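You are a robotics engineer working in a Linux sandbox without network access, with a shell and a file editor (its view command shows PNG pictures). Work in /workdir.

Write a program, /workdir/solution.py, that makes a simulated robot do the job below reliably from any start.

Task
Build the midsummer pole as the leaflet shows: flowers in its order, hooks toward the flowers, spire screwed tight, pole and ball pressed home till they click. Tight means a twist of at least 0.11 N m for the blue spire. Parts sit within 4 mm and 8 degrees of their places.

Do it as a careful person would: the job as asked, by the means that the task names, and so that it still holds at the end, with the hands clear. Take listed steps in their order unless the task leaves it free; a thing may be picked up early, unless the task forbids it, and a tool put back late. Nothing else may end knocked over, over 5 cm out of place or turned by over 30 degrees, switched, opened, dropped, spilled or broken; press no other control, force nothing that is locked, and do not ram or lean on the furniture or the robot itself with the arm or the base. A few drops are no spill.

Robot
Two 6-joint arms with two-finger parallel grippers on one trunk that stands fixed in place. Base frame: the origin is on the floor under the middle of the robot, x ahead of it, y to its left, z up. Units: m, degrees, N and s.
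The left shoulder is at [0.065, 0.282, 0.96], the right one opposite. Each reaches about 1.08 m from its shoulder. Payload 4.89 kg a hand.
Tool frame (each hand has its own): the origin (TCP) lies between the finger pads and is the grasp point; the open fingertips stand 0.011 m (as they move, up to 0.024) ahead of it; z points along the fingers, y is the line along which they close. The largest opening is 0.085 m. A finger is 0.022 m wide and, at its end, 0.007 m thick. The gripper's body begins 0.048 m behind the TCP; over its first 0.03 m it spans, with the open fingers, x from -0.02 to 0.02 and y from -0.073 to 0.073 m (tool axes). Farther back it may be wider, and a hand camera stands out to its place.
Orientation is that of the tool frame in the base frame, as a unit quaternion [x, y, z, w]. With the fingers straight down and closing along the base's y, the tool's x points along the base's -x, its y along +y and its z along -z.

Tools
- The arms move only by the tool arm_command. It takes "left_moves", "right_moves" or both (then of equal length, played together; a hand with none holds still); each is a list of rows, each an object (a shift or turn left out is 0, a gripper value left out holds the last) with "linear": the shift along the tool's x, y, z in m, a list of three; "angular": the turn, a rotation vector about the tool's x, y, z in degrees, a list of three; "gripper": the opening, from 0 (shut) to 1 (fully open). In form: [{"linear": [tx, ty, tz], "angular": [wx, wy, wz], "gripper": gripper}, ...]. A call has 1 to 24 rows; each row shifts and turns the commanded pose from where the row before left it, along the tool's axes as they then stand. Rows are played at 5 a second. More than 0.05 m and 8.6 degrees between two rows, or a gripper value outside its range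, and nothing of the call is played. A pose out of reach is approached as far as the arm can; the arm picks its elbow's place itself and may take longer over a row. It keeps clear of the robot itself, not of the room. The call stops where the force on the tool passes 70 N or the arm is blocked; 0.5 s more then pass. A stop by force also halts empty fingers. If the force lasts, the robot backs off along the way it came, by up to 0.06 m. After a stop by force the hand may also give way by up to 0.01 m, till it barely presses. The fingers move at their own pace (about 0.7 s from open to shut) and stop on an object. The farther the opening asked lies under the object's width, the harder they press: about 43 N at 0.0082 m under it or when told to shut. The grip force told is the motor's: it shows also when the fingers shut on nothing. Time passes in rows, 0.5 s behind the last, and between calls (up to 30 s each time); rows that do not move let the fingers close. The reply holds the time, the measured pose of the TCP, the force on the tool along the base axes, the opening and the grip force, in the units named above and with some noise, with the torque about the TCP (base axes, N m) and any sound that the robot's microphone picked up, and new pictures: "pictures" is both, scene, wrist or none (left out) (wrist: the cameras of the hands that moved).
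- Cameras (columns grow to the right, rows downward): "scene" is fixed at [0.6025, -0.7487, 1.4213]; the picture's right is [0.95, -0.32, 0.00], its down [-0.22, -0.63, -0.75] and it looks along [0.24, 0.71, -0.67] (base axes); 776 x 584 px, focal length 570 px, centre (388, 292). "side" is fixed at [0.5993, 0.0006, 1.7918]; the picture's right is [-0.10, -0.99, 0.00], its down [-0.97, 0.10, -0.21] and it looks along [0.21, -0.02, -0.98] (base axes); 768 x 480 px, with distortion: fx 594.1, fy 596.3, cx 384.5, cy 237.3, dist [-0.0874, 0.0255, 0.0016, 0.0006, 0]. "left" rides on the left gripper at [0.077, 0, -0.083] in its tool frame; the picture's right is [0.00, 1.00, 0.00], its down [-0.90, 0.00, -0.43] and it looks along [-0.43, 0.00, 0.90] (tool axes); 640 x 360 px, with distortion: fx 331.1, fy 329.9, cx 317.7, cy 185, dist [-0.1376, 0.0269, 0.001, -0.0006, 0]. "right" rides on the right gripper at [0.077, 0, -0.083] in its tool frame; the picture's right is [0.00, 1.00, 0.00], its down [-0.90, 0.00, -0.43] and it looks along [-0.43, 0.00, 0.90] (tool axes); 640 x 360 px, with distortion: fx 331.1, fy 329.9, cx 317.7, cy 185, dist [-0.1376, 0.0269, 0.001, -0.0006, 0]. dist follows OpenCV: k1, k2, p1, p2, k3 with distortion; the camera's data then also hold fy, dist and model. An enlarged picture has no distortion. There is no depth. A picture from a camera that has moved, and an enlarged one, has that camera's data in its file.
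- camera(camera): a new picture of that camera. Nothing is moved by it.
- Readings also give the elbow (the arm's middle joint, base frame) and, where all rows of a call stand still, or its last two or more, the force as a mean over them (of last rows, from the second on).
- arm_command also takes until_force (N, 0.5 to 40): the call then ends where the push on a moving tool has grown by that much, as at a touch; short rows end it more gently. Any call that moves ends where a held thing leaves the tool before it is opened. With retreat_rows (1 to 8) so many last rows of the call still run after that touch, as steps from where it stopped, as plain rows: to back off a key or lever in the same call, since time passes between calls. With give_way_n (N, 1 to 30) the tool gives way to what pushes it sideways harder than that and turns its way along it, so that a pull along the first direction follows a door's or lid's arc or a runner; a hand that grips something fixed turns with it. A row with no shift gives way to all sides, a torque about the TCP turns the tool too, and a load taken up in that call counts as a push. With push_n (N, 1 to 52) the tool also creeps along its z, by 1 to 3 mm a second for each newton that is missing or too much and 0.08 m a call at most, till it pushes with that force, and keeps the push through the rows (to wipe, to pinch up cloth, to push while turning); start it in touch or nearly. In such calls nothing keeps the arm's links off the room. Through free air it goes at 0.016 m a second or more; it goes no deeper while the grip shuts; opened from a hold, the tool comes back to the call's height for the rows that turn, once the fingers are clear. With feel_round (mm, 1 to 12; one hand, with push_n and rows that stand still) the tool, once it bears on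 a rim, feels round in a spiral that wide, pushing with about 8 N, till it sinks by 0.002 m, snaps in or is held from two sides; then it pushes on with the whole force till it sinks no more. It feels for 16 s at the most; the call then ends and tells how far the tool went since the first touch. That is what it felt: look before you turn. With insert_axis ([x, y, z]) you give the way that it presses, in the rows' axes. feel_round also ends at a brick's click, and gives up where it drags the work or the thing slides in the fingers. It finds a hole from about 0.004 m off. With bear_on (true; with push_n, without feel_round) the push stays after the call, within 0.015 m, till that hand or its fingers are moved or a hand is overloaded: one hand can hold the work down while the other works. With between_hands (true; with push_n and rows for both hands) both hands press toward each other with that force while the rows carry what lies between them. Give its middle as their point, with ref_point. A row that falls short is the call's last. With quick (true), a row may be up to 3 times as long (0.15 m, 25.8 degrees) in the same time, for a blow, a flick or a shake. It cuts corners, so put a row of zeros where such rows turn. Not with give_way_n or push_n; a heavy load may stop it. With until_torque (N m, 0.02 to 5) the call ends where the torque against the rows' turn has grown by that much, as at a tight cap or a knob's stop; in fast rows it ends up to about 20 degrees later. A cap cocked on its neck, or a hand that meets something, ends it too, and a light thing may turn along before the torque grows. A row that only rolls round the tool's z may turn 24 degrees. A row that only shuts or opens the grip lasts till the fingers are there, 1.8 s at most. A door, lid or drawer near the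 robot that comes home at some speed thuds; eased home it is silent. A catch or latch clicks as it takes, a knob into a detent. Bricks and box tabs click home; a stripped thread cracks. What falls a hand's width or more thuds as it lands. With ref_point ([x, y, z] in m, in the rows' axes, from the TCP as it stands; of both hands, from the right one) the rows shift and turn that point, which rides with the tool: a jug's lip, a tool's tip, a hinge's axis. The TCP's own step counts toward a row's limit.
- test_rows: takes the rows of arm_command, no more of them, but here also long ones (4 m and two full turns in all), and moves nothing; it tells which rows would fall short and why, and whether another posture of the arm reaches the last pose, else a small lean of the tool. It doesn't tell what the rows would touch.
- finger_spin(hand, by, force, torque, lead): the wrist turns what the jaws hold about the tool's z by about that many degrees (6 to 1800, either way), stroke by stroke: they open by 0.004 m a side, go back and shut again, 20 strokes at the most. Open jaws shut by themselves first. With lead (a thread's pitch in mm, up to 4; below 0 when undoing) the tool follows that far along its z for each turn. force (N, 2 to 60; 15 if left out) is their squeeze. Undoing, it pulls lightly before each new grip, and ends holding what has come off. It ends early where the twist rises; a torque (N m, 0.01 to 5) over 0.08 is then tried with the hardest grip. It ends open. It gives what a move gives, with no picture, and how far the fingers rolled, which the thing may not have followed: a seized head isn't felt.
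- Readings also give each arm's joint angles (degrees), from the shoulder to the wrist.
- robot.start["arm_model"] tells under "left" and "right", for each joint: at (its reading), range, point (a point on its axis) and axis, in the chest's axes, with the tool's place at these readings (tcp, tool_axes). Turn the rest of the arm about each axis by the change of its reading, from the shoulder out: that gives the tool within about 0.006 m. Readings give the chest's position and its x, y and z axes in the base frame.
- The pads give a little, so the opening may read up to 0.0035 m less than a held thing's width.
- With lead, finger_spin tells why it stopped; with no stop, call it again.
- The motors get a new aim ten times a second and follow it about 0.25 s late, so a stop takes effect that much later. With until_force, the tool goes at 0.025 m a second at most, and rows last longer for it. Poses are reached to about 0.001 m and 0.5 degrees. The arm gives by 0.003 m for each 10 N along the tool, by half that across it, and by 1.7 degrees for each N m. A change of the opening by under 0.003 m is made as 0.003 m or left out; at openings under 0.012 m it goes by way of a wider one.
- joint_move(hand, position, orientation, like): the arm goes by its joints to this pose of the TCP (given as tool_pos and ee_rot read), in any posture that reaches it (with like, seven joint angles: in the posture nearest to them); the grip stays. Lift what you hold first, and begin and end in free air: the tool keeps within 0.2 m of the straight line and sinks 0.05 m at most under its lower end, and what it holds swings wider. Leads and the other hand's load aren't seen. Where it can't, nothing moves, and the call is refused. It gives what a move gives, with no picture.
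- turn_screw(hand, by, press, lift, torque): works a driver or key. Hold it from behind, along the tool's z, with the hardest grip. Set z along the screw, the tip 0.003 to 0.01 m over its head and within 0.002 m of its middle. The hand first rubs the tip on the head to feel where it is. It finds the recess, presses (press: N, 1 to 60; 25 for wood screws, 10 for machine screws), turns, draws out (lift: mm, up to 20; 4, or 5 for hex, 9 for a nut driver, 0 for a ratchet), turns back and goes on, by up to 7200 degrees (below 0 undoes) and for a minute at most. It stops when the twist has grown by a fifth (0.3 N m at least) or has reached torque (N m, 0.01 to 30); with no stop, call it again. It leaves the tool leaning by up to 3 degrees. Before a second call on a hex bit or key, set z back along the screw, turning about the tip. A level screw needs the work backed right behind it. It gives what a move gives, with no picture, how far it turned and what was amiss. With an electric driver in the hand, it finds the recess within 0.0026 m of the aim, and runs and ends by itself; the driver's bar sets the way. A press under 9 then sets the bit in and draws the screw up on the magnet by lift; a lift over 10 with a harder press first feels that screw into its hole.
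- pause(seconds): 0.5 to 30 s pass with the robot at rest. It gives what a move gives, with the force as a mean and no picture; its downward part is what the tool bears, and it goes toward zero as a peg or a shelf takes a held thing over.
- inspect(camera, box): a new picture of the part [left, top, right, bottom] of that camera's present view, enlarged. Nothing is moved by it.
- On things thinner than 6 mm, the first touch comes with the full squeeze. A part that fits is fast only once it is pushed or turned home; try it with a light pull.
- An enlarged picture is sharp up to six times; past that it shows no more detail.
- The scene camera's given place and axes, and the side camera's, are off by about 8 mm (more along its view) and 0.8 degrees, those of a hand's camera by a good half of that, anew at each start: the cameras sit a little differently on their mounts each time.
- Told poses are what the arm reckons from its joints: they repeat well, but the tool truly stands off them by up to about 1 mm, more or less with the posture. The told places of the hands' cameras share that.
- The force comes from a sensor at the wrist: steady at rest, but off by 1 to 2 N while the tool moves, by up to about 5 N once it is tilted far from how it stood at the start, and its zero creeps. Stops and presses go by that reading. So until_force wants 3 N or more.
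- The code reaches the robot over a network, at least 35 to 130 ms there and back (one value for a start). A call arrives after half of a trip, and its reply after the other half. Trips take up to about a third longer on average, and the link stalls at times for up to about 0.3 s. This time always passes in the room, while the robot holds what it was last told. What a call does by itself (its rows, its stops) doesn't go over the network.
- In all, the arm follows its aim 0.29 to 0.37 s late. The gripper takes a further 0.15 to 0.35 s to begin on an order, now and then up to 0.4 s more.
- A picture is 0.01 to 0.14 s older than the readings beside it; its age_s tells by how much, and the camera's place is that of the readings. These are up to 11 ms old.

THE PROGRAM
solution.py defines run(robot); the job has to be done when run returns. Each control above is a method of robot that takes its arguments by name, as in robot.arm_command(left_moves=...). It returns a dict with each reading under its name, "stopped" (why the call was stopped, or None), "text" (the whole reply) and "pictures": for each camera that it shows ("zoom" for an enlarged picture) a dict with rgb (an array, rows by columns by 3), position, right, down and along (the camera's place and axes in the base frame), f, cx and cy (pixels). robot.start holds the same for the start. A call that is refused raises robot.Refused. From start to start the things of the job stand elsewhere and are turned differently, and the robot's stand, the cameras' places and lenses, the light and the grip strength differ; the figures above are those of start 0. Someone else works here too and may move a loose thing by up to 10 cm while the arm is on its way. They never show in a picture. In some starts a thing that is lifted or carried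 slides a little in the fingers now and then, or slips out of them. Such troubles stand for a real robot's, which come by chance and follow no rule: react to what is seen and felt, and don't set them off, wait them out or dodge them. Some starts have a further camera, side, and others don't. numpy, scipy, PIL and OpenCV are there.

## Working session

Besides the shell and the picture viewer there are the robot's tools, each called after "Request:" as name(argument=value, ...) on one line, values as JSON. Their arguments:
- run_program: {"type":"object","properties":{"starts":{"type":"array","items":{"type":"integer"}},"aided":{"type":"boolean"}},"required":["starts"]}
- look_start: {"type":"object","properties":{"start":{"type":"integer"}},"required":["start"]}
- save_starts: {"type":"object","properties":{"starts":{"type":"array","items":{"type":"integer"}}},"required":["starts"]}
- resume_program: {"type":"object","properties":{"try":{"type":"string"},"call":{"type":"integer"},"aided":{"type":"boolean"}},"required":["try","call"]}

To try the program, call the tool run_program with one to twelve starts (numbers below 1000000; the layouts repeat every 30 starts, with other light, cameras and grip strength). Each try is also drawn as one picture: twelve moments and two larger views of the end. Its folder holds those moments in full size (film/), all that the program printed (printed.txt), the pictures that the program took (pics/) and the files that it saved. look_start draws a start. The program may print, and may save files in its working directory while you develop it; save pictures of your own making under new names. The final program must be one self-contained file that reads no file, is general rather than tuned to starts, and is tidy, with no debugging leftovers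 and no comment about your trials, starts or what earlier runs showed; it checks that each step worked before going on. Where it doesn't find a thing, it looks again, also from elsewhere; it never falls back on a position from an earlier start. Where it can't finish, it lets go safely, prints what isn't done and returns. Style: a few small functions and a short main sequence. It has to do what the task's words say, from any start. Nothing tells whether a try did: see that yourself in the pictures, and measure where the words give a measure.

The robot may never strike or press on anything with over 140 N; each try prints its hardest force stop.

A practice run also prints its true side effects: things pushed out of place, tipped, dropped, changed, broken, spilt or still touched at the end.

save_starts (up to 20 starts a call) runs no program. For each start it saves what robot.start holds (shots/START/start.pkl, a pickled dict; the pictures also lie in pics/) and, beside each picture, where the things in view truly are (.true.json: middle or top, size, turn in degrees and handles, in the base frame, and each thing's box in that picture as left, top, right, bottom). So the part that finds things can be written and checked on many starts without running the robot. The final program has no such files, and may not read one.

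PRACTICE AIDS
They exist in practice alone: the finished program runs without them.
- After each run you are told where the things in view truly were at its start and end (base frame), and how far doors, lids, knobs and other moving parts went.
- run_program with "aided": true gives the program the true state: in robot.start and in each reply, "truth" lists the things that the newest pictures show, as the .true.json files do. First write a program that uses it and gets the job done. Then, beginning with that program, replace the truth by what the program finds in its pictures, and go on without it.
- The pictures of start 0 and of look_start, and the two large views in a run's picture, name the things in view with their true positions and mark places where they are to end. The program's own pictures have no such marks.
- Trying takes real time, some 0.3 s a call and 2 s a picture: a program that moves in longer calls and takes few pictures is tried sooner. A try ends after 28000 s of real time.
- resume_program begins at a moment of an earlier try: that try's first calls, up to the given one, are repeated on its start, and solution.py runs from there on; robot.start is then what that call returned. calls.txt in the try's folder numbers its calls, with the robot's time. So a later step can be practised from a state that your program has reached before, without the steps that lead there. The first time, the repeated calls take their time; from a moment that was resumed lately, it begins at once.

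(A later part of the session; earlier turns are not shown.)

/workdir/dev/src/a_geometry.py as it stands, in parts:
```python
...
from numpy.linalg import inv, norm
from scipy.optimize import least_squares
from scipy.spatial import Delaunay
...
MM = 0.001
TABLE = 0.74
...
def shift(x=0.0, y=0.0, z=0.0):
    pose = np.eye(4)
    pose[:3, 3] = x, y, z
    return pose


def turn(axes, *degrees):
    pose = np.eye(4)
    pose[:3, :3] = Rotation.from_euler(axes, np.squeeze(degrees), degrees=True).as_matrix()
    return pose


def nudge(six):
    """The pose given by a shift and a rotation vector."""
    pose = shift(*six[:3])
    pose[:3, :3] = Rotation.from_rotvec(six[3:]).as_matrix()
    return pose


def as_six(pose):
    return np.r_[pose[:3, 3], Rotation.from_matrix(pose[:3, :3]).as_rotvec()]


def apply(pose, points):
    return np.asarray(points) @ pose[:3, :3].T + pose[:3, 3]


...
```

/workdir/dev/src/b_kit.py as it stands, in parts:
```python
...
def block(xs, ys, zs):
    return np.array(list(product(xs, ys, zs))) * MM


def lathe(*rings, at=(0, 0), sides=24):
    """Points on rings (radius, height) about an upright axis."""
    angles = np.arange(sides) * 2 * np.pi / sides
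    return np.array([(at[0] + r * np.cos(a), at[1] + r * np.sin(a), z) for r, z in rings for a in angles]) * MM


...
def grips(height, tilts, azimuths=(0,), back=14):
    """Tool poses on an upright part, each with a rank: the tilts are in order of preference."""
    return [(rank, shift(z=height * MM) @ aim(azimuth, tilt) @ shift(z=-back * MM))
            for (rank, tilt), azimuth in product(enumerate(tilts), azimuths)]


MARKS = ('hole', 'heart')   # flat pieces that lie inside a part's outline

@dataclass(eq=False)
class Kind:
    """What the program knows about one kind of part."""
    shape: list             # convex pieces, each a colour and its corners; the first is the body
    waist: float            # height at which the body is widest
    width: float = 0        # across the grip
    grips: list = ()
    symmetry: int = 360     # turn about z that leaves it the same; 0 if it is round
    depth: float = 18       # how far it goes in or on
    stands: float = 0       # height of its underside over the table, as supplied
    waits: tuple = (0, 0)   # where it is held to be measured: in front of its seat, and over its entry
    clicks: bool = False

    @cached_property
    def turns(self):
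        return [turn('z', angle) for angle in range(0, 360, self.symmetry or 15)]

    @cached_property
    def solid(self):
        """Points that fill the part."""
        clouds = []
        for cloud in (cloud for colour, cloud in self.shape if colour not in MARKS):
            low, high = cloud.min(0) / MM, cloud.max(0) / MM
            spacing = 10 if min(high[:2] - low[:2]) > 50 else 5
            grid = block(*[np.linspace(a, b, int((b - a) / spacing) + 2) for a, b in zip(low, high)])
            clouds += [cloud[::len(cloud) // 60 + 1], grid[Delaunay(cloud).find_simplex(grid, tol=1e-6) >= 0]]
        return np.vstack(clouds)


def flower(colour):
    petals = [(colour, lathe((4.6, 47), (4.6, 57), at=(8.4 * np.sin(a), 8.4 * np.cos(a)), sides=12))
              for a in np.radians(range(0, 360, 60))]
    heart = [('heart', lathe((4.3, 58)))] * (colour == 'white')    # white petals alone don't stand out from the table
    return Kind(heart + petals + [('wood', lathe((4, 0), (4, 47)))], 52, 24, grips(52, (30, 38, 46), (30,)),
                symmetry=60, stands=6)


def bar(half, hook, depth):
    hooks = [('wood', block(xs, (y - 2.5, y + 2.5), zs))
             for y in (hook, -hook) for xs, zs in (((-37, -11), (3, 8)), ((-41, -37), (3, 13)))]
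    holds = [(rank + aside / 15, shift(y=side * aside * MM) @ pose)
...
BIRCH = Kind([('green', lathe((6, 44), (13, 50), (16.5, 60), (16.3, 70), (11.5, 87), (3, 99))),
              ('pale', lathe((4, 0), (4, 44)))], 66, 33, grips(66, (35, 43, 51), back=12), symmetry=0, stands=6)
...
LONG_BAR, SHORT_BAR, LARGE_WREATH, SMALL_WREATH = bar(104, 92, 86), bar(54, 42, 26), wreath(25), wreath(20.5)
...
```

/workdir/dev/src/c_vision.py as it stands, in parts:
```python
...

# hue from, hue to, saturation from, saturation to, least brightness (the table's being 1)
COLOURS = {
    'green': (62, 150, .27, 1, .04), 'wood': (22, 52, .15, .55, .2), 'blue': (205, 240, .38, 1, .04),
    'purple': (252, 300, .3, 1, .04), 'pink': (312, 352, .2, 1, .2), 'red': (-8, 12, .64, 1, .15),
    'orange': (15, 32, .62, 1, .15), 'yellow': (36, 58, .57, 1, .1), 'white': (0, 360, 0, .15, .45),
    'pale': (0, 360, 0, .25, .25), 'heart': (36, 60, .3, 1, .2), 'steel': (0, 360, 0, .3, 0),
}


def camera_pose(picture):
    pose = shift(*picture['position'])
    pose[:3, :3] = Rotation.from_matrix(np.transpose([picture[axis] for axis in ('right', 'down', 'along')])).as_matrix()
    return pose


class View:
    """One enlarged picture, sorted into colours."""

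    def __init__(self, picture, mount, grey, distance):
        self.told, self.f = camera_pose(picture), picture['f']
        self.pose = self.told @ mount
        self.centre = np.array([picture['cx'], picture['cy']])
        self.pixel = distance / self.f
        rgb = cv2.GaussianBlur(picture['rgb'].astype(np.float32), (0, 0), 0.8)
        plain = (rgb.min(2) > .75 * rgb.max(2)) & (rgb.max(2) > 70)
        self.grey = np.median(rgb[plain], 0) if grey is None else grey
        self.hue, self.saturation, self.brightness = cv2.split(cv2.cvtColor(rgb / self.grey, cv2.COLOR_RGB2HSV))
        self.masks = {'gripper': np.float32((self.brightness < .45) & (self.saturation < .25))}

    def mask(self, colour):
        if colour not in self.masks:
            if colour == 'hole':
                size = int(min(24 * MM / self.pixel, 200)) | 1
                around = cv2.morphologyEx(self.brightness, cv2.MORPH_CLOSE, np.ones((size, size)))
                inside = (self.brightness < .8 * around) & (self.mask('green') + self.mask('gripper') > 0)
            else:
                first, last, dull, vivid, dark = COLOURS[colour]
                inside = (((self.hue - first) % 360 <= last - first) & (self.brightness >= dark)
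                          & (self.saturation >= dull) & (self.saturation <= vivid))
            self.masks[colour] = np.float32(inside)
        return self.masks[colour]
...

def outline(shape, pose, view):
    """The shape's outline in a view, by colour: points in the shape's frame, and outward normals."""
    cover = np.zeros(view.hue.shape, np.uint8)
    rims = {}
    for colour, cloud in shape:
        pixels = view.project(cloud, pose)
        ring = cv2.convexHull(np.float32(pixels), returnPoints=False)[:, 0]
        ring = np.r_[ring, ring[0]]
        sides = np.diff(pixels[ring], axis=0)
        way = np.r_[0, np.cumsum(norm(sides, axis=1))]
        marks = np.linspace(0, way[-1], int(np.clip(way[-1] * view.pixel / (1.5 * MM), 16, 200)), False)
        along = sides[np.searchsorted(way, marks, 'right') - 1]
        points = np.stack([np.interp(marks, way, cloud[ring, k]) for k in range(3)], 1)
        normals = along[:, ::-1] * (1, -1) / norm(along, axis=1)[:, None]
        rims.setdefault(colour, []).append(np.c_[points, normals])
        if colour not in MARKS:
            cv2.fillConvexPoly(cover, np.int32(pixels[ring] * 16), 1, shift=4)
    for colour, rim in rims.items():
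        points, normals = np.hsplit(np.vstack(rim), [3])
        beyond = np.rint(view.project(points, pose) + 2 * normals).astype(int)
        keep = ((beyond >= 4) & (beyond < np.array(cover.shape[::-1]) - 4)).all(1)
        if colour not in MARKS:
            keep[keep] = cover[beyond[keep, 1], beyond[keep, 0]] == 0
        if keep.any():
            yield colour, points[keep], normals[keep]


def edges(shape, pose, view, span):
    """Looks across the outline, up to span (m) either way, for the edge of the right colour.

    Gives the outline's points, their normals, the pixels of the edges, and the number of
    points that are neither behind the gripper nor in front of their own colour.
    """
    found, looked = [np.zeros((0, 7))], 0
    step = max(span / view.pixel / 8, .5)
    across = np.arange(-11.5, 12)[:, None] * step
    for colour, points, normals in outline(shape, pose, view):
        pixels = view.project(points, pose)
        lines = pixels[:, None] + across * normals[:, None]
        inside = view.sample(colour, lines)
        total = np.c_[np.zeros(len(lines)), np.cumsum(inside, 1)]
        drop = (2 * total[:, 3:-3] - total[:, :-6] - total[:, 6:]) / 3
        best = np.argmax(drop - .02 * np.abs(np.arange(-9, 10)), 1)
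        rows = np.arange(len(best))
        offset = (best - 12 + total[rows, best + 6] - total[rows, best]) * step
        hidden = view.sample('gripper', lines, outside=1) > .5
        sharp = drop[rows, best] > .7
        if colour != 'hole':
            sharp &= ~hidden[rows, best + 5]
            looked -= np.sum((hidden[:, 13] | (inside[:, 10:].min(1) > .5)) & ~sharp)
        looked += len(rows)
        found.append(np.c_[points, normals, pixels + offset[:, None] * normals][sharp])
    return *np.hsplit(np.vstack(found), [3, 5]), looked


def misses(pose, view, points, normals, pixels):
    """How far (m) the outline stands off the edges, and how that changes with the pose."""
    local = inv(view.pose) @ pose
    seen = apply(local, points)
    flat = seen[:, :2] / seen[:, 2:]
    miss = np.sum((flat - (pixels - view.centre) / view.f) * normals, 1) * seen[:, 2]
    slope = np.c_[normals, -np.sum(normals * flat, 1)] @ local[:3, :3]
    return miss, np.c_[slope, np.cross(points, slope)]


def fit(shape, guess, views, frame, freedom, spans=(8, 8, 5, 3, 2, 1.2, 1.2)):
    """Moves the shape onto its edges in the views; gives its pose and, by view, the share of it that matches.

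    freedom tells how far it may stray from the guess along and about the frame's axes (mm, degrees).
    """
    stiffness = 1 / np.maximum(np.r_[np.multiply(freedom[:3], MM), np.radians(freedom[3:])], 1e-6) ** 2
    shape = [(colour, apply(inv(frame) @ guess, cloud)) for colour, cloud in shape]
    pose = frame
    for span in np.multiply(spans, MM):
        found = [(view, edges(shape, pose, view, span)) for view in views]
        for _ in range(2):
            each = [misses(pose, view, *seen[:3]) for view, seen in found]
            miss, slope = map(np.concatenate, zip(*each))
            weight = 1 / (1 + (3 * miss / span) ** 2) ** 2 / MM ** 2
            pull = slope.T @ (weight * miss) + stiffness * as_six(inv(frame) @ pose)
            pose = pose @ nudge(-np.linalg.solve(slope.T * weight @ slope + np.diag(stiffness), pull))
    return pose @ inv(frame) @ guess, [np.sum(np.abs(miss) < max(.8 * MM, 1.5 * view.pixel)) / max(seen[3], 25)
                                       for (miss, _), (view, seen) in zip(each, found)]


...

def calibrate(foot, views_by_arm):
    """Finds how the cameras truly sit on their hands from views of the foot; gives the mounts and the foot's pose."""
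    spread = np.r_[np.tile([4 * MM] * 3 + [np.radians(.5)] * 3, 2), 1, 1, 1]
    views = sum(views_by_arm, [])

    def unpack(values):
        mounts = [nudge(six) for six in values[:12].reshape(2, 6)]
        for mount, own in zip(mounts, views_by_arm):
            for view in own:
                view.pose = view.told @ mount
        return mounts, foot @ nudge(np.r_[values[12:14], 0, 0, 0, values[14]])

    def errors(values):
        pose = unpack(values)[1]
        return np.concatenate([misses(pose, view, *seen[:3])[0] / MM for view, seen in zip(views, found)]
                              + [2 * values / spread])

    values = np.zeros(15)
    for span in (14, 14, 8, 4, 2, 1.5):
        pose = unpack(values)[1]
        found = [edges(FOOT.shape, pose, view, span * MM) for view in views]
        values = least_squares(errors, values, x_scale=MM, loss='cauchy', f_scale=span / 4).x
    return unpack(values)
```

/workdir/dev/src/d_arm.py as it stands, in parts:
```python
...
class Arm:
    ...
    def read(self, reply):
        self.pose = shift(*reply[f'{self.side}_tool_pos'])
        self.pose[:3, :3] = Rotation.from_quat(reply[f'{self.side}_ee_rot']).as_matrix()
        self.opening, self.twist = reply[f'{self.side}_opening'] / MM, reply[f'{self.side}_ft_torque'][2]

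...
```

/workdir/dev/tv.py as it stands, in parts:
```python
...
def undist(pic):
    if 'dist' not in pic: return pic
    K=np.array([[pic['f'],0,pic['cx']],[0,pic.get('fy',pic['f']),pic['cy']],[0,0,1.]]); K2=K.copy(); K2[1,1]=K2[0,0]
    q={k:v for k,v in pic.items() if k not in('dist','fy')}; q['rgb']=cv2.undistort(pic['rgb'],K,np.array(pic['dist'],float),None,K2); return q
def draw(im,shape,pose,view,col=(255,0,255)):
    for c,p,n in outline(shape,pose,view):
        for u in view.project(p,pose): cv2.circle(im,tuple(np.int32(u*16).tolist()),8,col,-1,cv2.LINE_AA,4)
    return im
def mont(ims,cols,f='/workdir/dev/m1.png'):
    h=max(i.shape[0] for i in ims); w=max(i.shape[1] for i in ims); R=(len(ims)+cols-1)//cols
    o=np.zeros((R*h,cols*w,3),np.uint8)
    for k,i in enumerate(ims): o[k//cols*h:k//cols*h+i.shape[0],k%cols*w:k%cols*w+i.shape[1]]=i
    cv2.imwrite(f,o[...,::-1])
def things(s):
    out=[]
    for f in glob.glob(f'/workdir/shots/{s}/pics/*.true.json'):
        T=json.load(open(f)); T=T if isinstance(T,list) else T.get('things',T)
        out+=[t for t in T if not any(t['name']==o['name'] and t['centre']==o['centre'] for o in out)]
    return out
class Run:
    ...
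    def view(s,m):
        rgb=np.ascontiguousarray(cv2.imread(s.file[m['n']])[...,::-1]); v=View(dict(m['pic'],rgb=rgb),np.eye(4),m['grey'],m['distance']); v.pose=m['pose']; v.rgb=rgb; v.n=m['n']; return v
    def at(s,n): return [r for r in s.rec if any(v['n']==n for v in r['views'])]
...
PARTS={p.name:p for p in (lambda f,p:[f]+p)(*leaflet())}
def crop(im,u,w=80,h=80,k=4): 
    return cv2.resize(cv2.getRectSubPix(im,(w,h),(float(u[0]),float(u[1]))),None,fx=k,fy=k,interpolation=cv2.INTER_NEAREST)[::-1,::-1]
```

View /workdir/dev/m1.png

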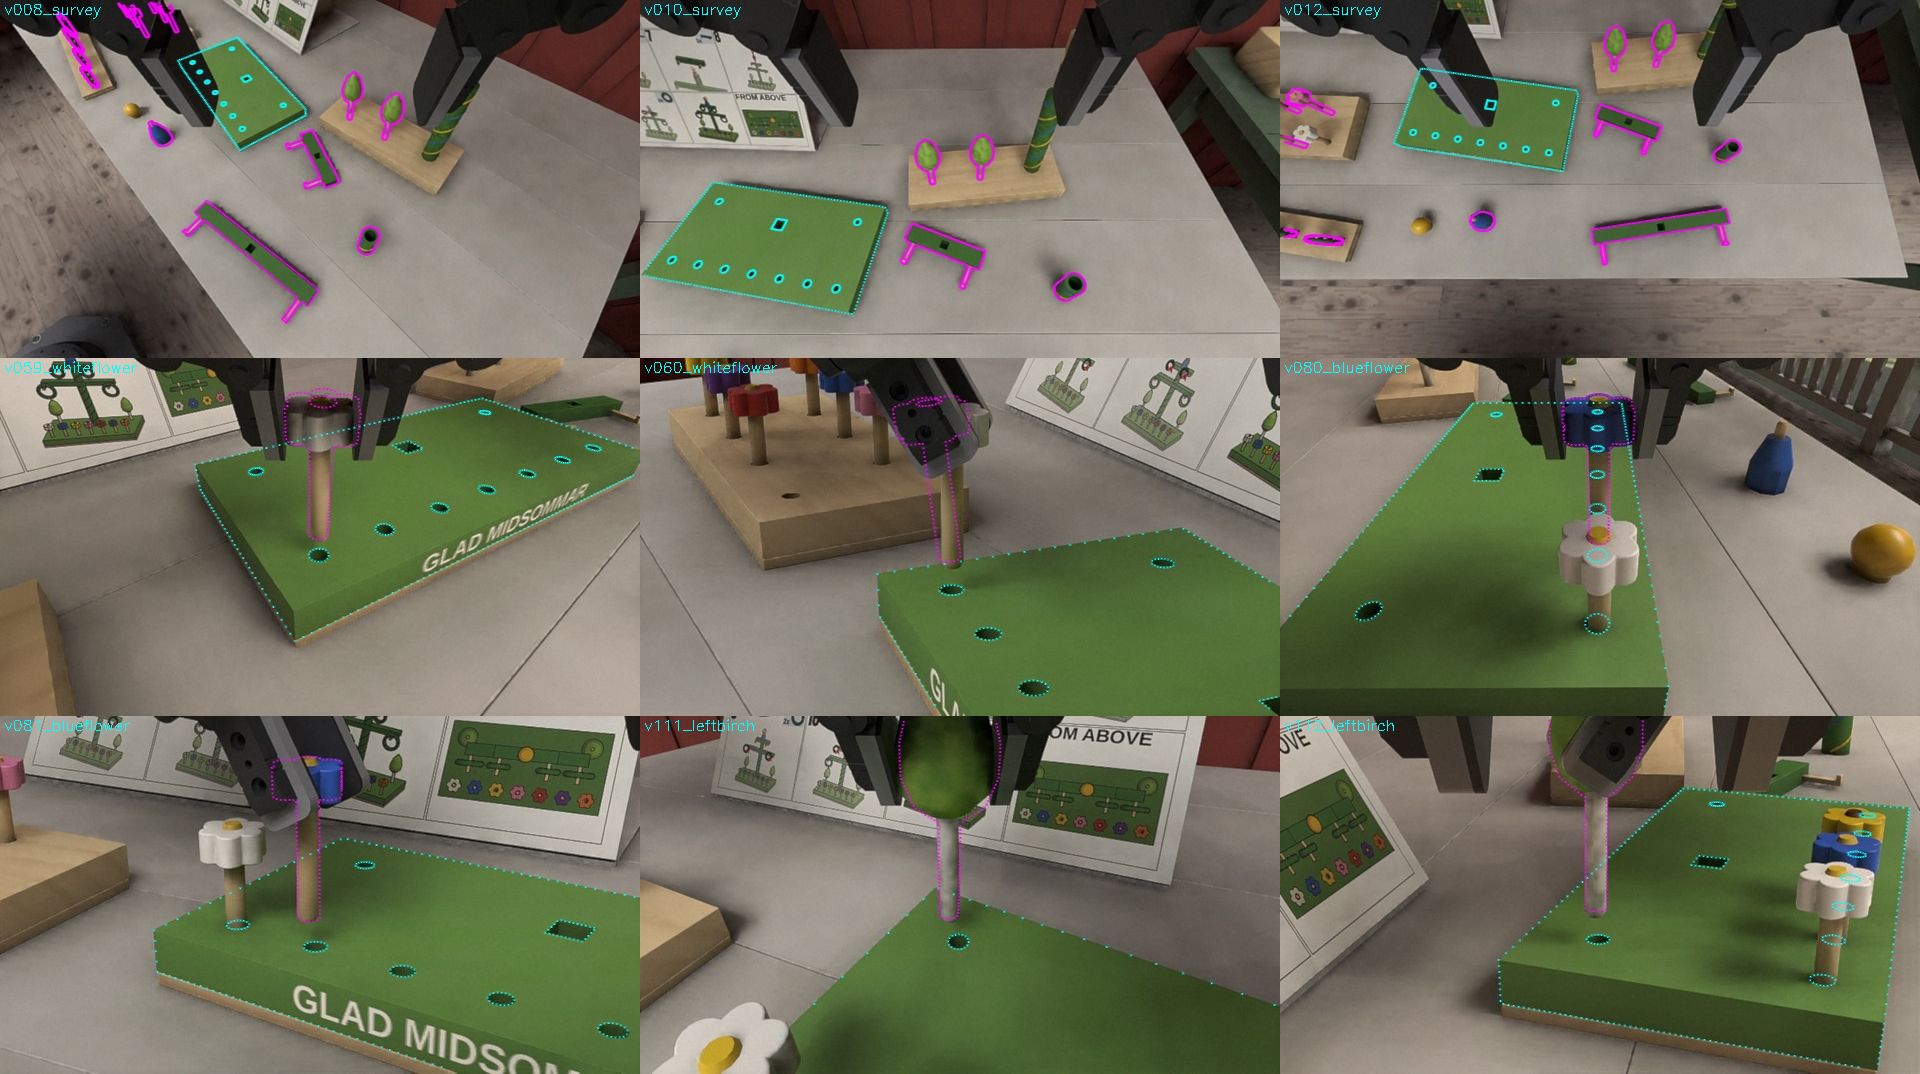

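```bash
cd /workdir/dev && cp -r src src_v1 && python - <<'EOF'
import re
p='src/c_vision.py'; s=open(p).read()
head=s[:s.index('# hue from')]
new_top='''# hue from, hue to, saturation from, saturation to, least brightness (the table's being 1)
COLOURS = {
    'green': (62, 150, .27, 1, .04), 'wood': (20, 64, .15, .56, .15), 'blue': (205, 240, .38, 1, .04),
    'purple': (252, 300, .3, 1, .04), 'pink': (312, 352, .2, 1, .2), 'red': (-8, 12, .6, 1, .12),
    'orange': (15, 32, .58, 1, .12), 'yellow': (34, 60, .52, 1, .08), 'white': (0, 360, 0, .2, .4),
    'pale': (0, 360, 0, .28, .25), 'heart': (34, 60, .3, 1, .2), 'steel': (0, 360, 0, .3, 0),
}


def camera_pose(picture):
    pose = shift(*picture['position'])
    pose[:3, :3] = Rotation.from_matrix(np.transpose([picture[axis] for axis in ('right', 'down', 'along')])).as_matrix()
    return pose


def sample(image, pixels, outside=0):
    pixels = np.float32(pixels)
    return cv2.remap(image, pixels[..., 0], pixels[..., 1], cv2.INTER_LINEAR, borderValue=outside)


class View:
    """One enlarged picture, sorted into colours."""

    def __init__(self, picture, mount, grey, distance):
        self.told, self.f = camera_pose(picture), picture['f']
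        self.pose = self.told @ mount
        self.centre = np.array([picture['cx'], picture['cy']])
        self.pixel = distance / self.f
        rgb = cv2.GaussianBlur(picture['rgb'].astype(np.float32), (0, 0), 0.8)
        plain = (rgb.min(2) > .75 * rgb.max(2)) & (rgb.max(2) > 70)
        self.grey = np.median(rgb[plain], 0) if grey is None else grey
        self.rgb = rgb / self.grey
        self.hue, self.saturation, self.brightness = cv2.split(cv2.cvtColor(self.rgb, cv2.COLOR_RGB2HSV))
        self.masks = {'gripper': np.float32((self.brightness < .45) & (self.saturation < .25))}

    def flattened(self, image, operation, size):
        """The image without its dark or bright spots that are smaller than size (mm)."""
        width = int(min(size * MM / self.pixel, 200)) | 1
        return cv2.morphologyEx(image, operation, np.ones((width, width)))

    def mask(self, colour):
        if colour not in self.masks:
            if colour == 'hole':
                inside = ((self.brightness < .8 * self.flattened(self.brightness, cv2.MORPH_CLOSE, 24))
                          & (self.mask('green') + self.mask('gripper') > 0))
            elif colour == 'bright':
                whiteness = self.rgb.min(2)
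                inside = (whiteness > 1.1 * self.flattened(whiteness, cv2.MORPH_OPEN, 36)) & (self.mask('white') > 0)
            else:
                first, last, dull, vivid, dark = COLOURS[colour]
                inside = (((self.hue - first) % 360 <= last - first) & (self.brightness >= dark)
                          & (self.saturation >= dull) & (self.saturation <= vivid))
            self.masks[colour] = np.float32(inside)
        return self.masks[colour]

    def project(self, points, pose=np.eye(4)):
        seen = apply(inv(self.pose) @ pose, points)
        return seen[..., :2] / np.maximum(seen[..., 2:], .02) * self.f + self.centre


'''
outl=s[s.index('def outline'):s.index('def edges')]
edges='''def edges(shape, pose, view, span):
    """Looks across the outline, up to span (m) either way, for an edge with the right colour inside.

    Gives the outline's points, their normals, the pixels of their edges, and the number of
    points that the gripper does not hide.
    """
    found, looked = [np.zeros((0, 7))], 0
    step = max(span / view.pixel / 8, .6)
    places = np.arange(-9, 10)
    for colour, points, normals in outline(shape, pose, view):
        pixels = view.project(points, pose)
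        lines = pixels[:, None] + np.arange(-11.5, 12)[:, None] * step * normals[:, None]
        rgb = sample(view.rgb, lines)
        inside, hidden, tone = (uniform_filter1d(values, 3, axis=1)[:, 1:-1] for values in (
            sample(view.mask(colour), lines), sample(view.mask('gripper'), lines, 1), np.log(rgb + .1)))
        change = tone[:, 3:] - tone[:, :-3]
        contrast = norm(change - .7 * change.mean(2, keepdims=True), axis=2)    # shading counts for less than tint
        strength = inside[:, :-3] * (1 - .5 * inside[:, 3:]) * contrast / (contrast + .1)
        best = np.argmax(strength - .015 * np.abs(places), 1)
        rows = np.arange(len(best))
        near = best[:, None] + np.arange(5)
        steepness = np.sum(np.diff(rgb, axis=1) ** 2, 2)[rows[:, None], near] ** 2 + 1e-12
        offset = np.average(near - 11, 1, steepness) * step
        sharp = strength[rows, best] > .22
        if colour != 'hole':
            sharp &= hidden[rows, best + 3] < .6
            looked -= np.sum((hidden[:, 12] > .5) & ~sharp)
        looked += len(rows)
        found.append(np.c_[points, normals, pixels + offset[:, None] * normals][sharp])
    return *np.hsplit(np.vstack(found), [3, 5]), looked


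'''
mis=s[s.index('def misses'):s.index('def fit(')]
fit='''@dataclass
class Match:
    """A fitted pose, with the number of outline points that match and that were looked for in each view."""
    pose: np.ndarray
    matched: np.ndarray
    looked: np.ndarray

    @property
    def share(self):
        return self.matched.sum() / (self.looked.sum() + 10)


def fit(shape, guess, views, frame, freedom, spans=(8, 8, 5, 3, 2, 1.2, 1.2)):
    """Moves the shape onto its edges in the views.

    freedom tells how far it may stray from the guess along and about the frame's axes (mm, degrees).
    """
    stiffness = 1 / np.maximum(np.r_[np.multiply(freedom[:3], MM), np.radians(freedom[3:])], 1e-6) ** 2
    shape = [(colour, apply(inv(frame) @ guess, cloud)) for colour, cloud in shape]
    pose = frame
    for span in np.multiply(spans, MM):
        found = [edges(shape, pose, view, span) for view in views]
        for _ in range(2):
            each = [misses(pose, view, *seen[:3]) for view, seen in zip(views, found)]
            miss, slope = map(np.concatenate, zip(*each))
            weight = 1 / (1 + (3 * miss / span) ** 2) ** 2 / MM ** 2
            pull = slope.T @ (weight * miss) + stiffness * as_six(inv(frame) @ pose)
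            pose = pose @ nudge(-np.linalg.solve(slope.T * weight @ slope + np.diag(stiffness), pull))
    matched = [np.sum(np.abs(miss) < max(.7 * MM, 1.2 * view.pixel)) for (miss, _), view in zip(each, views)]
    return Match(pose @ inv(frame) @ guess, np.array(matched), np.array([seen[3] for seen in found]))


def best_of(matches):
    return max(matches, key=lambda match: match.share)


def fit_resting(kind, guess, views):
    """Fits a part that rests on something: it can only be shifted and turned on the level."""
    frame = shift(*apply(guess, (0, 0, kind.waist * MM)))
    return fit(kind.shape, guess, views, frame, (15, 15, 0, 0, 0, 30 * bool(kind.symmetry)))


CELL = 3
GRID = block(range(540, 1180, CELL), range(-640, 640, CELL), (0,)).reshape(214, -1, 3)


def occupancy(colour, z, views):
    """For each cell of the grid at the level z, the share of the views that show the colour there."""
    pixels = [view.project(GRID + (0, 0, z)) for view in views]
    votes = sum(sample(view.mask(colour), spots) for view, spots in zip(views, pixels))
    voters = sum(1 - sample(view.mask('gripper'), spots, 1) for view, spots in zip(views, pixels))
    return votes / (voters + .4)


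def guesses(kind, rest, views):
    """Poses at which the part's section fills a patch of its colour, with other colours around."""
    colour, z = kind.shape[0][0], apply(rest, (0, 0, kind.waist * MM))[2]
    filled = occupancy('bright' if colour == 'white' else colour, z, views)
    body = apply(rest, kind.filling(colour))
    section = body[np.abs(body[:, 2] - z) < 4 * MM]
    half = int(norm(section[:, :2], axis=1).max() / MM / CELL) + 5
    yaws, scores = range(0, min(kind.symmetry, 180) if half > 9 else 1, 6) or (0,), []
    for yaw in yaws:
        inner = np.zeros((2 * half + 1,) * 2, np.float32)
        inner[tuple(np.rint(apply(turn('z', yaw), section)[:, :2].T / MM / CELL + half).astype(int))] = 1
        inner = cv2.morphologyEx(inner, cv2.MORPH_CLOSE, np.ones((4, 4)))
        outer = cv2.dilate(inner, np.ones((7, 7))) - inner
        scores.append(cv2.filter2D(filled, -1, inner / inner.sum() - outer / outer.sum()))
    score, yaw = np.max(scores, 0), np.take(yaws, np.argmax(scores, 0))
    peaks = (score == cv2.dilate(score, np.ones((13, 13)))) & (score > max(.5 * score.max(), .1))
    for k in np.argsort(-score[peaks])[:12]:
        for extra in {360: (0, 180), 90: (0, 30, 60), 60: (0, 20, 40)}.get(kind.symmetry, (0,)):
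            yield shift(*GRID[peaks][k]) @ turn('z', yaw[peaks][k] + extra) @ rest


def search(kind, views):
    """Places where the views may show such a part; best first."""
    matches = [fit_resting(kind, guess, views) for guess in guesses(kind, shift(z=TABLE + kind.stands * MM), views)]
    return sorted(matches, key=lambda match: -match.share)


'''
cal=s[s.index('def calibrate'):]
open(p,'w').write(head+new_top+outl+edges+mis+fit+cal)
p='src/a_geometry.py'; s=open(p).read()
s=s.replace("from scipy.optimize","from scipy.ndimage import uniform_filter1d\nfrom scipy.optimize"); open(p,'w').write(s)
p='src/b_kit.py'; s=open(p).read()
a=s.index("    @cached_property\n    def solid"); b=s.index("def flower")
s=s[:a]+'''    def filling(self, *colours):
        """Points that fill the part's pieces of these colours."""
        clouds = []
        for cloud in (cloud for colour, cloud in self.shape if colour in colours):
            low, high = cloud.min(0) / MM, cloud.max(0) / MM
            spacing = 9 if min(high[:2] - low[:2]) > 50 else 4
            grid = block(*[np.linspace(a, b, int((b - a) / spacing) + 2) for a, b in zip(low, high)])
            clouds += [cloud[::len(cloud) // 60 + 1], grid[Delaunay(cloud).find_simplex(grid, tol=1e-6) >= 0]]
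        return np.vstack(clouds)

    @cached_property
    def solid(self):
        return self.filling(*{colour for colour, _ in self.shape} - set(MARKS))


'''+s[b:]
s=s.replace("return Kind(heart + petals + [('wood', lathe((4, 0), (4, 47)))], 52, 24, grips(52, (30, 38, 46), (30,)),","return Kind(petals + heart + [('wood', lathe((3, 0), (4, 1.5), (4, 47)))], 52, 26, grips(52, (30, 38, 46), (0, 15, 30, 45)),")
s=s.replace("heart = [('heart', lathe((4.3, 58)))] * (colour == 'white')    # white petals alone don't stand out from the table","heart = [('heart', lathe((4.3, 58)))] * (colour == 'white')    # white petals hardly stand out from the table")
open(p,'w').write(s)
p='tv.py'; s=open(p).read(); s=s.replace("v.rgb=rgb;","v.im=rgb;"); open(p,'w').write(s)
EOF
cat > t3.py <<'EOF'
# search on recorded overviews
exec(open('/workdir/dev/tv.py').read())
CAL=pickle.load(open('/workdir/dev/cal19.pkl','rb'))
def view19(s,e,d=.25):
    M,P,g=CAL[s,e['hand']]; pic=undist(e['pic']); v=View(pic,np.eye(4),g,d); v.pose=e['pose']@M@inv(e['pose'])@v.told; v.im=pic['rgb']; return v
def sets(names):
    for n in names:
        s=int(n.split('start')[1])
        if n.startswith('019'):
            L=pickle.load(open(f'/workdir/runs/{n}/log.pkl','rb')); yield n,s,[view19(s,e,.42) for e in L if e['tag'] in('over','flowers')]
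        else:
            R=Run(n); yield n,s,[R.view(m) for m in [r for r in R.rec if r['what']=='search' and r['name']=='white flower'][0]['views']]
if __name__=='__main__':
  for n,s,V in sets(sys.argv[1:]):
    T=things(s%30); o=''; t0=time.time(); cache={}
    for p in PARTS.values():
        if p.kind in cache: continue
        r=cache[p.kind]=search(p.kind,V); u=[]
        for m in r:
            if all(norm((m.pose-k.pose)[:2,3])>.012 for k in u): u.append(m)
        key={'large':'large wreath','small':'small wreath','long':'long cross','short':'short cross','left':'birch'}.get(p.name.split()[0],p.name)
        off={'foot':-.02,'long bar':-.015,'short bar':-.015}.get(p.name,0)
        def d(m):
            c=[norm(apply(m.pose,(off,0,0))[:2]-t['centre'][:2])*1000 for t in T if key in t['name']]
            return ('@%.0f'%min(c) if min(c)<30 else '') if c and p.name!='pole' else '(%.0f,%.0f)'%tuple(m.pose[:2,3]*1000)*(m is u[0])
        o+=f" {p.name[:6]}[{' '.join('%.0f%s'%(m.share*100,d(m)) for m in u[:3])}]"
        for m in u[:1+(p.kind in(BIRCH,LARGE_WREATH,SMALL_WREATH))]:
            for v in V: draw(v.im,p.kind.shape,m.pose,v)
    print(n,len(V),round(time.time()-t0,1),o,flush=True)
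    mont([v.im[::-1,::-1] for v in V],3)
EOF
export OMP_NUM_THREADS=1; python t3.py 020_start1 020_start3 020_start2
```

```text
Traceback (most recent call last):
  File "/workdir/dev/t3.py", line 14, in <module>
    for n,s,V in sets(sys.argv[1:]):
                 ~~~~^^^^^^^^^^^^^^
  File "/workdir/dev/t3.py", line 12, in sets
    R=Run(n); yield n,s,[R.view(m) for m in [r for r in R.rec if r['what']=='search' and r['name']=='white flower'][0]['views']]
                                            ~~~~~~~~~~~~~~~~~~~~~~~~~~~~~~~~~~~~~~~~~~~~~~~~~~~~~~~~~~~~~~~~~~~~~~~^^^
IndexError: list index out of range
```

```bash
cd /workdir/dev; ls ../runs/020_start1 ../runs/020_start3 | tr '\n' ' '; grep -v "^  [0-9]* t=" ../runs/020_start1/out.txt | tail -8; python - <<'EOF'
import json,glob
f=sorted(glob.glob('/workdir/runs/020_start1/pics/*zoom*'));print(f[:4]); print(open(f[0]).read() if f[0].endswith('json') else '')
EOF
```

```text
../runs/020_start1: calls.txt film film.png out.txt pics printed.txt solution.py start.pkl v002_survey.jpg v004_survey.jpg v006_survey.jpg v008_survey.jpg v010_survey.jpg v012_survey.jpg v014_survey.jpg v017_survey.jpg v019_survey.jpg v021_survey.jpg v024_survey.jpg v026_survey.jpg v028_survey.jpg v030_survey.jpg v032_survey.jpg v034_survey.jpg v036_survey.jpg v038_survey.jpg v040_survey.jpg v042_survey.jpg v044_survey.jpg v046_survey.jpg v048_survey.jpg v050_survey.jpg  ../runs/020_start3: calls.txt film film.png out.txt pics printed.txt solution.py start.pkl v002_survey.jpg v004_survey.jpg v006_survey.jpg v008_survey.jpg v010_survey.jpg v012_survey.jpg v014_survey.jpg v017_survey.jpg v019_survey.jpg v021_survey.jpg v024_survey.jpg v026_survey.jpg v028_survey.jpg v030_survey.jpg v032_survey.jpg v034_survey.jpg v036_survey.jpg v038_survey.jpg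 v040_survey.jpg v042_survey.jpg v044_survey.jpg v046_survey.jpg v048_survey.jpg v050_survey.jpg   recognise large left wreath [690.1 353.7 746. ] 176 -24/0^ [89, 83, 75, 68, 68]
  recognise large right wreath [685.5 282.3 746. ] 177 -8/0^ [89, 83, 75, 68, 68]
  recognise small left wreath [681.  210.4 746. ] 177 -5/0^ [92, 90, 90, 72, 72]
  recognise small right wreath [676.6 138.7 746. ] -3 -17/0 [92, 90, 90, 72, 72]
  recognise pole NO [21]
  recognise pole NO [12, 7]
! mishap: not found: pole
END t=105.1 real=163
['/workdir/runs/020_start1/pics/002_zoom.json', '/workdir/runs/020_start1/pics/002_zoom.png', '/workdir/runs/020_start1/pics/005_zoom.json', '/workdir/runs/020_start1/pics/005_zoom.png']
{"position": [0.6734, 0.3971, 1.1235], "right": [0.7051, 0.7091, 0.0001], "down": [0.6038, -0.6005, 0.5242], "along": [0.3718, -0.3696, -0.8516], "f": 275.6, "cx": 316.2, "cy": 185.3, "age_s": 0.035}
```

```bash
cd /workdir/dev; head -8 ../runs/020_start1/calls.txt | cut -c1-150; python - <<'EOF'
s=open('t3.py').read()
s=s.replace("""R=Run(n); yield n,s,[R.view(m) for m in [r for r in R.rec if r['what']=='search' and r['name']=='white flower'][0]['views']]""",
"""R=Run(n); import re
            l=[l for l in open(R.dir+'/out.txt') if l.startswith('  calibrate')][0]; M=[nudge(np.array(x.split(),float)/1000) for x in re.findall(r'\\[(.*?)\\]',l)[:2]]; V=[]; g=[None,None]
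            for k,m in enumerate(sorted(R.file)[:6]):
                pic=json.load(open(R.file[m][:-3]+'json')); pic['rgb']=np.ascontiguousarray(cv2.imread(R.file[m])[...,::-1])
                v=View(pic,M[k//3],g[k//3],.45); g[k//3]=v.grey; v.im=pic['rgb']; V.append(v)
            yield n,s,V""")
open('t3.py','w').write(s)
EOF
export OMP_NUM_THREADS=1; python t3.py 020_start1 020_start3 020_start2
```

```text
1 3.0 s arm_command
2 3.1 s inspect
3 6.0 s arm_command
4 6.1 s inspect
5 8.1 s arm_command
6 8.2 s inspect
7 11.3 s arm_command
8 11.4 s inspect
020_start1 6 8.2  foot[81@1 38@1] white [12 7 6] blue f[66@0] yellow[64@0] pink f[60@0] red fl[65@1] purple[63@1] orange[67@1] left b[65 63@1 26] pole[67(977,-404) 33 20] long b[67@1 51 35] sleeve[89@1 45 39] short [90@1 49 49] spire[66(673,-70)] ball[79(683,16)] large [81@1 73@1 69] small [90@0 86@1 69]
020_start3 6 9.1  foot[79@1 7@6] white [20 11 8] blue f[60@1] yellow[69@1] pink f[56@1] red fl[58@1 3] purple[64@1] orange[71@2] left b[51 20 19] pole[68(1047,-308) 7 7] long b[70@1 29] sleeve[84@2 32 29] short [85@1 58 55] spire[44(682,-137)] ball[50(705,85) 34] large [79@1 76@1 55] small [83@0 81@0 56]
020_start2 6 9.4  foot[80@2 37@2] white [64@2 21 14] blue f[60@2] yellow[79@2] pink f[61@2] red fl[71@2] purple[74@2] orange[66@2] left b[64 61@2 30] pole[59(977,-416) 19 9] long b[68@1 49 44] sleeve[94@1 30 26] short [89@1 51 51] spire[66(695,-58)] ball[70(688,31) 35] large [73@2 70@1 45] small [76@2 75@2 59]
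```

```bash
cd /workdir/dev; export OMP_NUM_THREADS=1; cat > t4.py <<'EOF'
__name__='x'; exec(open('/workdir/dev/t3.py').read())
ims=[]
for n,s,V in sets(sys.argv[1:]):
    t=[t for t in things(s) if t['name']=='white flower'][0]; c=np.r_[t['centre'][:2],.80]; row=[]
    for v in V[:3]:
        u=v.project(c); row.append(crop(v.im,u,60,60,4)); 
    for v in V[:3]:
        u=v.project(c); row.append(crop(np.uint8(np.dstack([v.mask('bright'),v.mask('heart'),v.mask('white')])*255),u,60,60,4)); 
    o=occupancy('bright',.798,V); k=np.rint((c[:2]-GRID[0,0,:2])/MM/CELL).astype(int); print(n,o[k[0]-4:k[0]+5,k[1]-4:k[1]+5].mean())
    row.append(crop(np.uint8(np.dstack([o]*3)*255),k[::-1],60,60,4)); ims+=row
mont(ims,7)
EOF
python t4.py 020_start1 020_start3 020_start2; python t3.py 020_start3 >/dev/null & sleep 0; wait; cp m1.png m2.png; python t4.py 020_start1 020_start3 020_start2 >/dev/null
```

```text
Traceback (most recent call last):
  File "/workdir/dev/t4.py", line 1, in <module>
    __name__='x'; exec(open('/workdir/dev/t3.py').read())
                  ~~~~^^^^^^^^^^^^^^^^^^^^^^^^^^^^^^^^^^^
  File "<string>", line 2, in <module>
  File "<string>", line 3, in <module>
  File "sol", line 193, in <module>
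AttributeError: 'NoneType' object has no attribute '__dict__'. Did you mean: '__dir__'?
Traceback (most recent call last):
  File "/workdir/dev/t4.py", line 1, in <module>
    __name__='x'; exec(open('/workdir/dev/t3.py').read())
                  ~~~~^^^^^^^^^^^^^^^^^^^^^^^^^^^^^^^^^^^
  File "<string>", line 2, in <module>
  File "<string>", line 3, in <module>
  File "sol", line 193, in <module>
AttributeError: 'NoneType' object has no attribute '__dict__'. Did you mean: '__dir__'?
```

View /workdir/dev/m1.png

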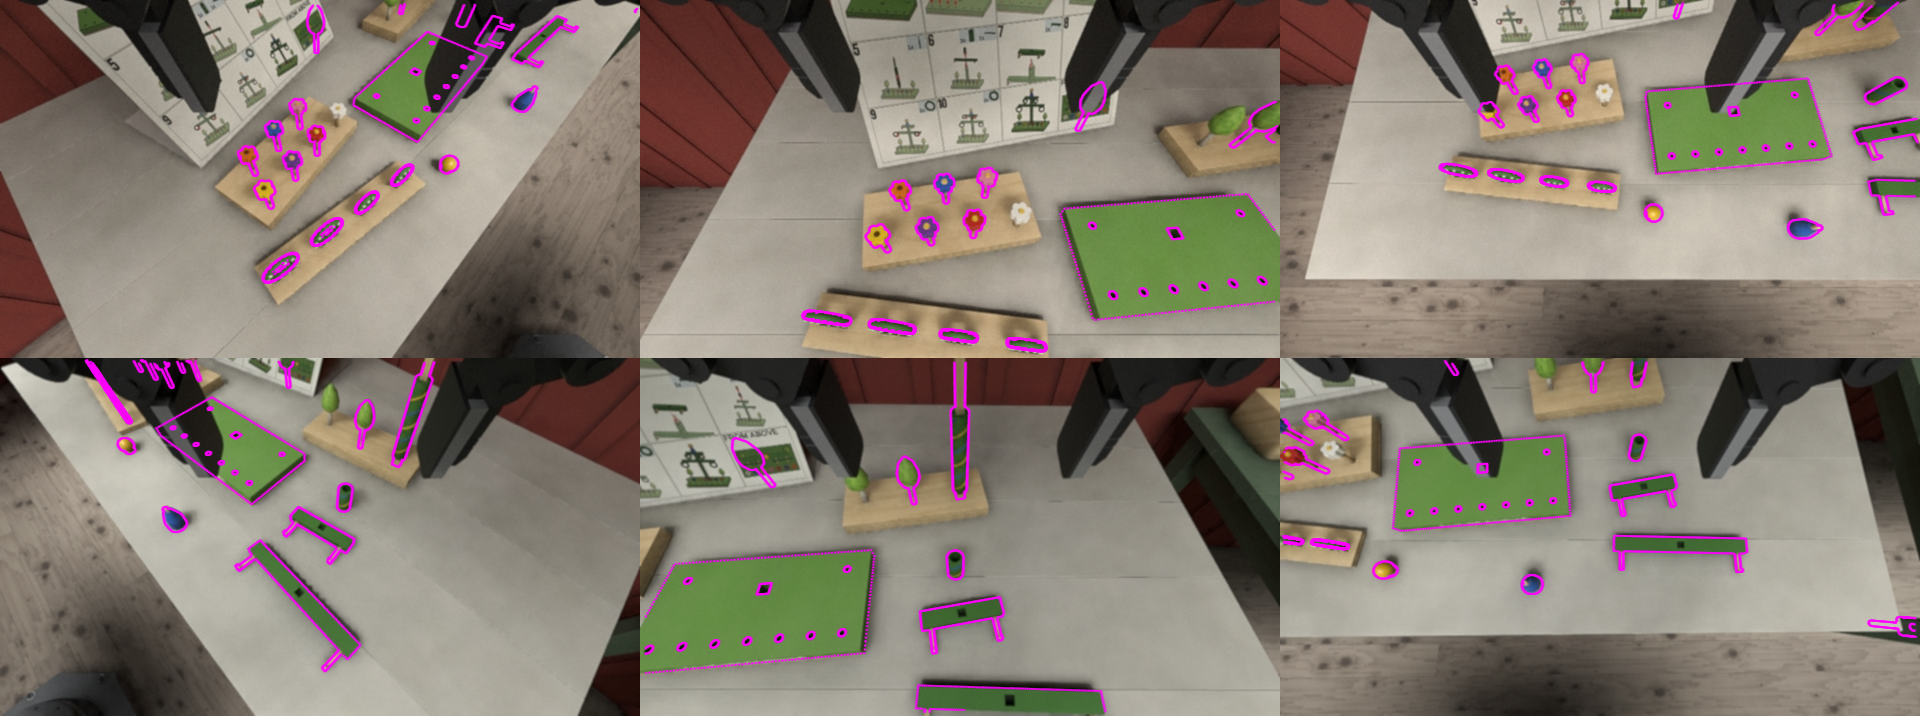

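View /workdir/dev/m2.png

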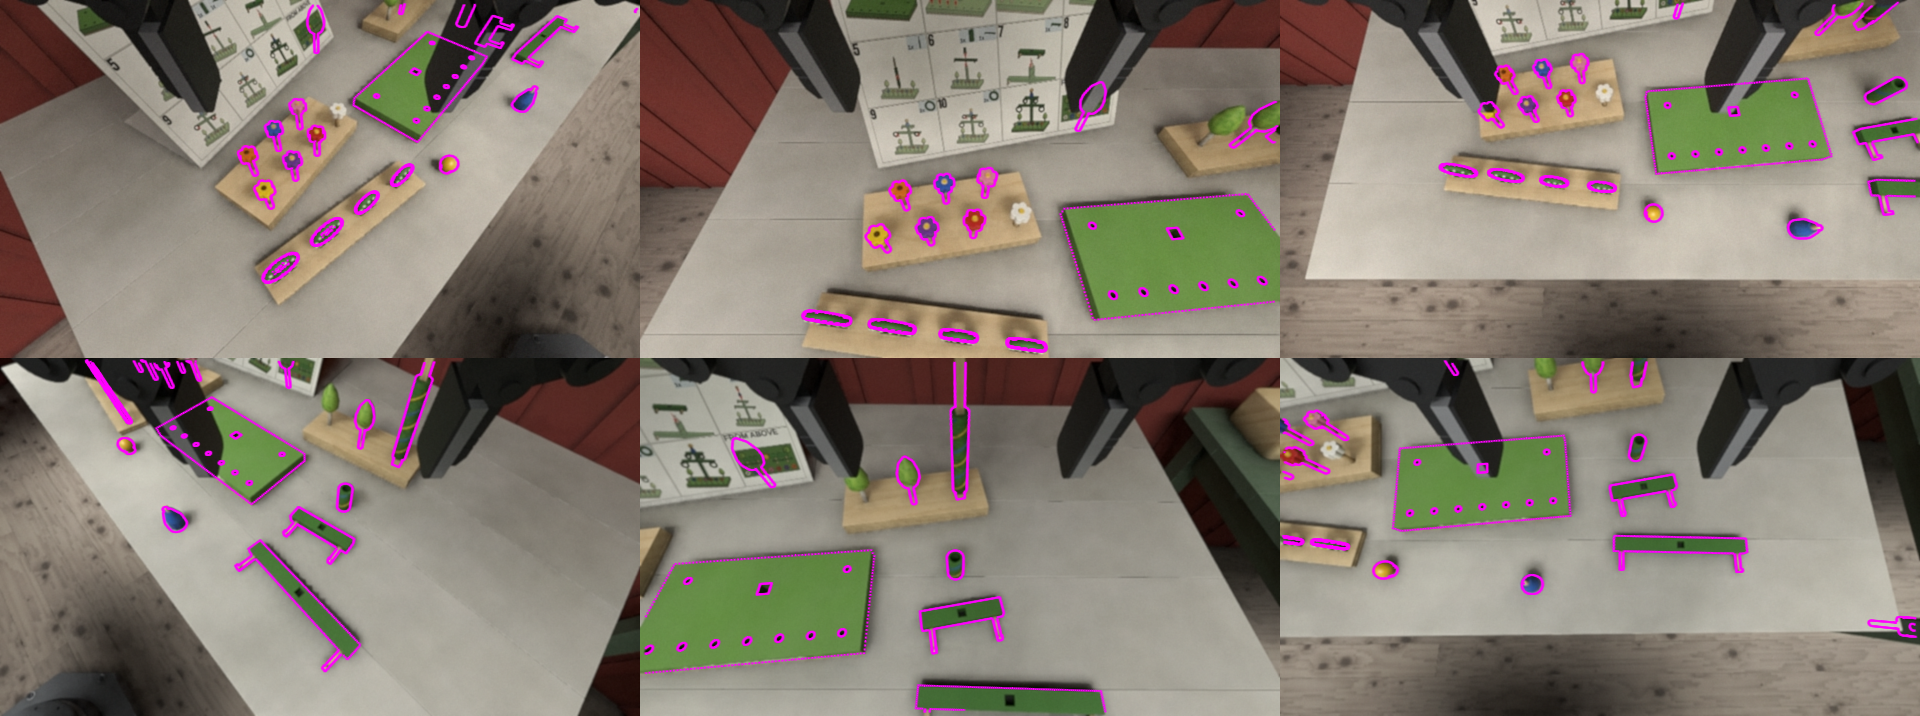

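```bash
cd /workdir/dev; export OMP_NUM_THREADS=1; sed -i "s/if __name__=='__main__':/if sys.argv[0].endswith('t3.py'):/" t3.py; sed -i "s/__name__='x'; //" t4.py; cat >> t4.py <<'EOF'
im=cv2.imread('m1.png')[...,::-1]
n,s,V=next(sets(['020_start3']))
a=np.vstack([occupancy('bright',.798,V)[::-1,::-1],occupancy('green',.812,V)[::-1,::-1]]); a=np.uint8(np.dstack([a]*3)*255)
b=np.zeros((im.shape[0],a.shape[1],3),np.uint8); b[:a.shape[0]]=a
cv2.imwrite('m1.png',np.hstack([im,b])[...,::-1])
EOF
python t4.py 020_start1 020_start3
```

```text
020_start1 0.6560329
020_start3 0.6409769
```

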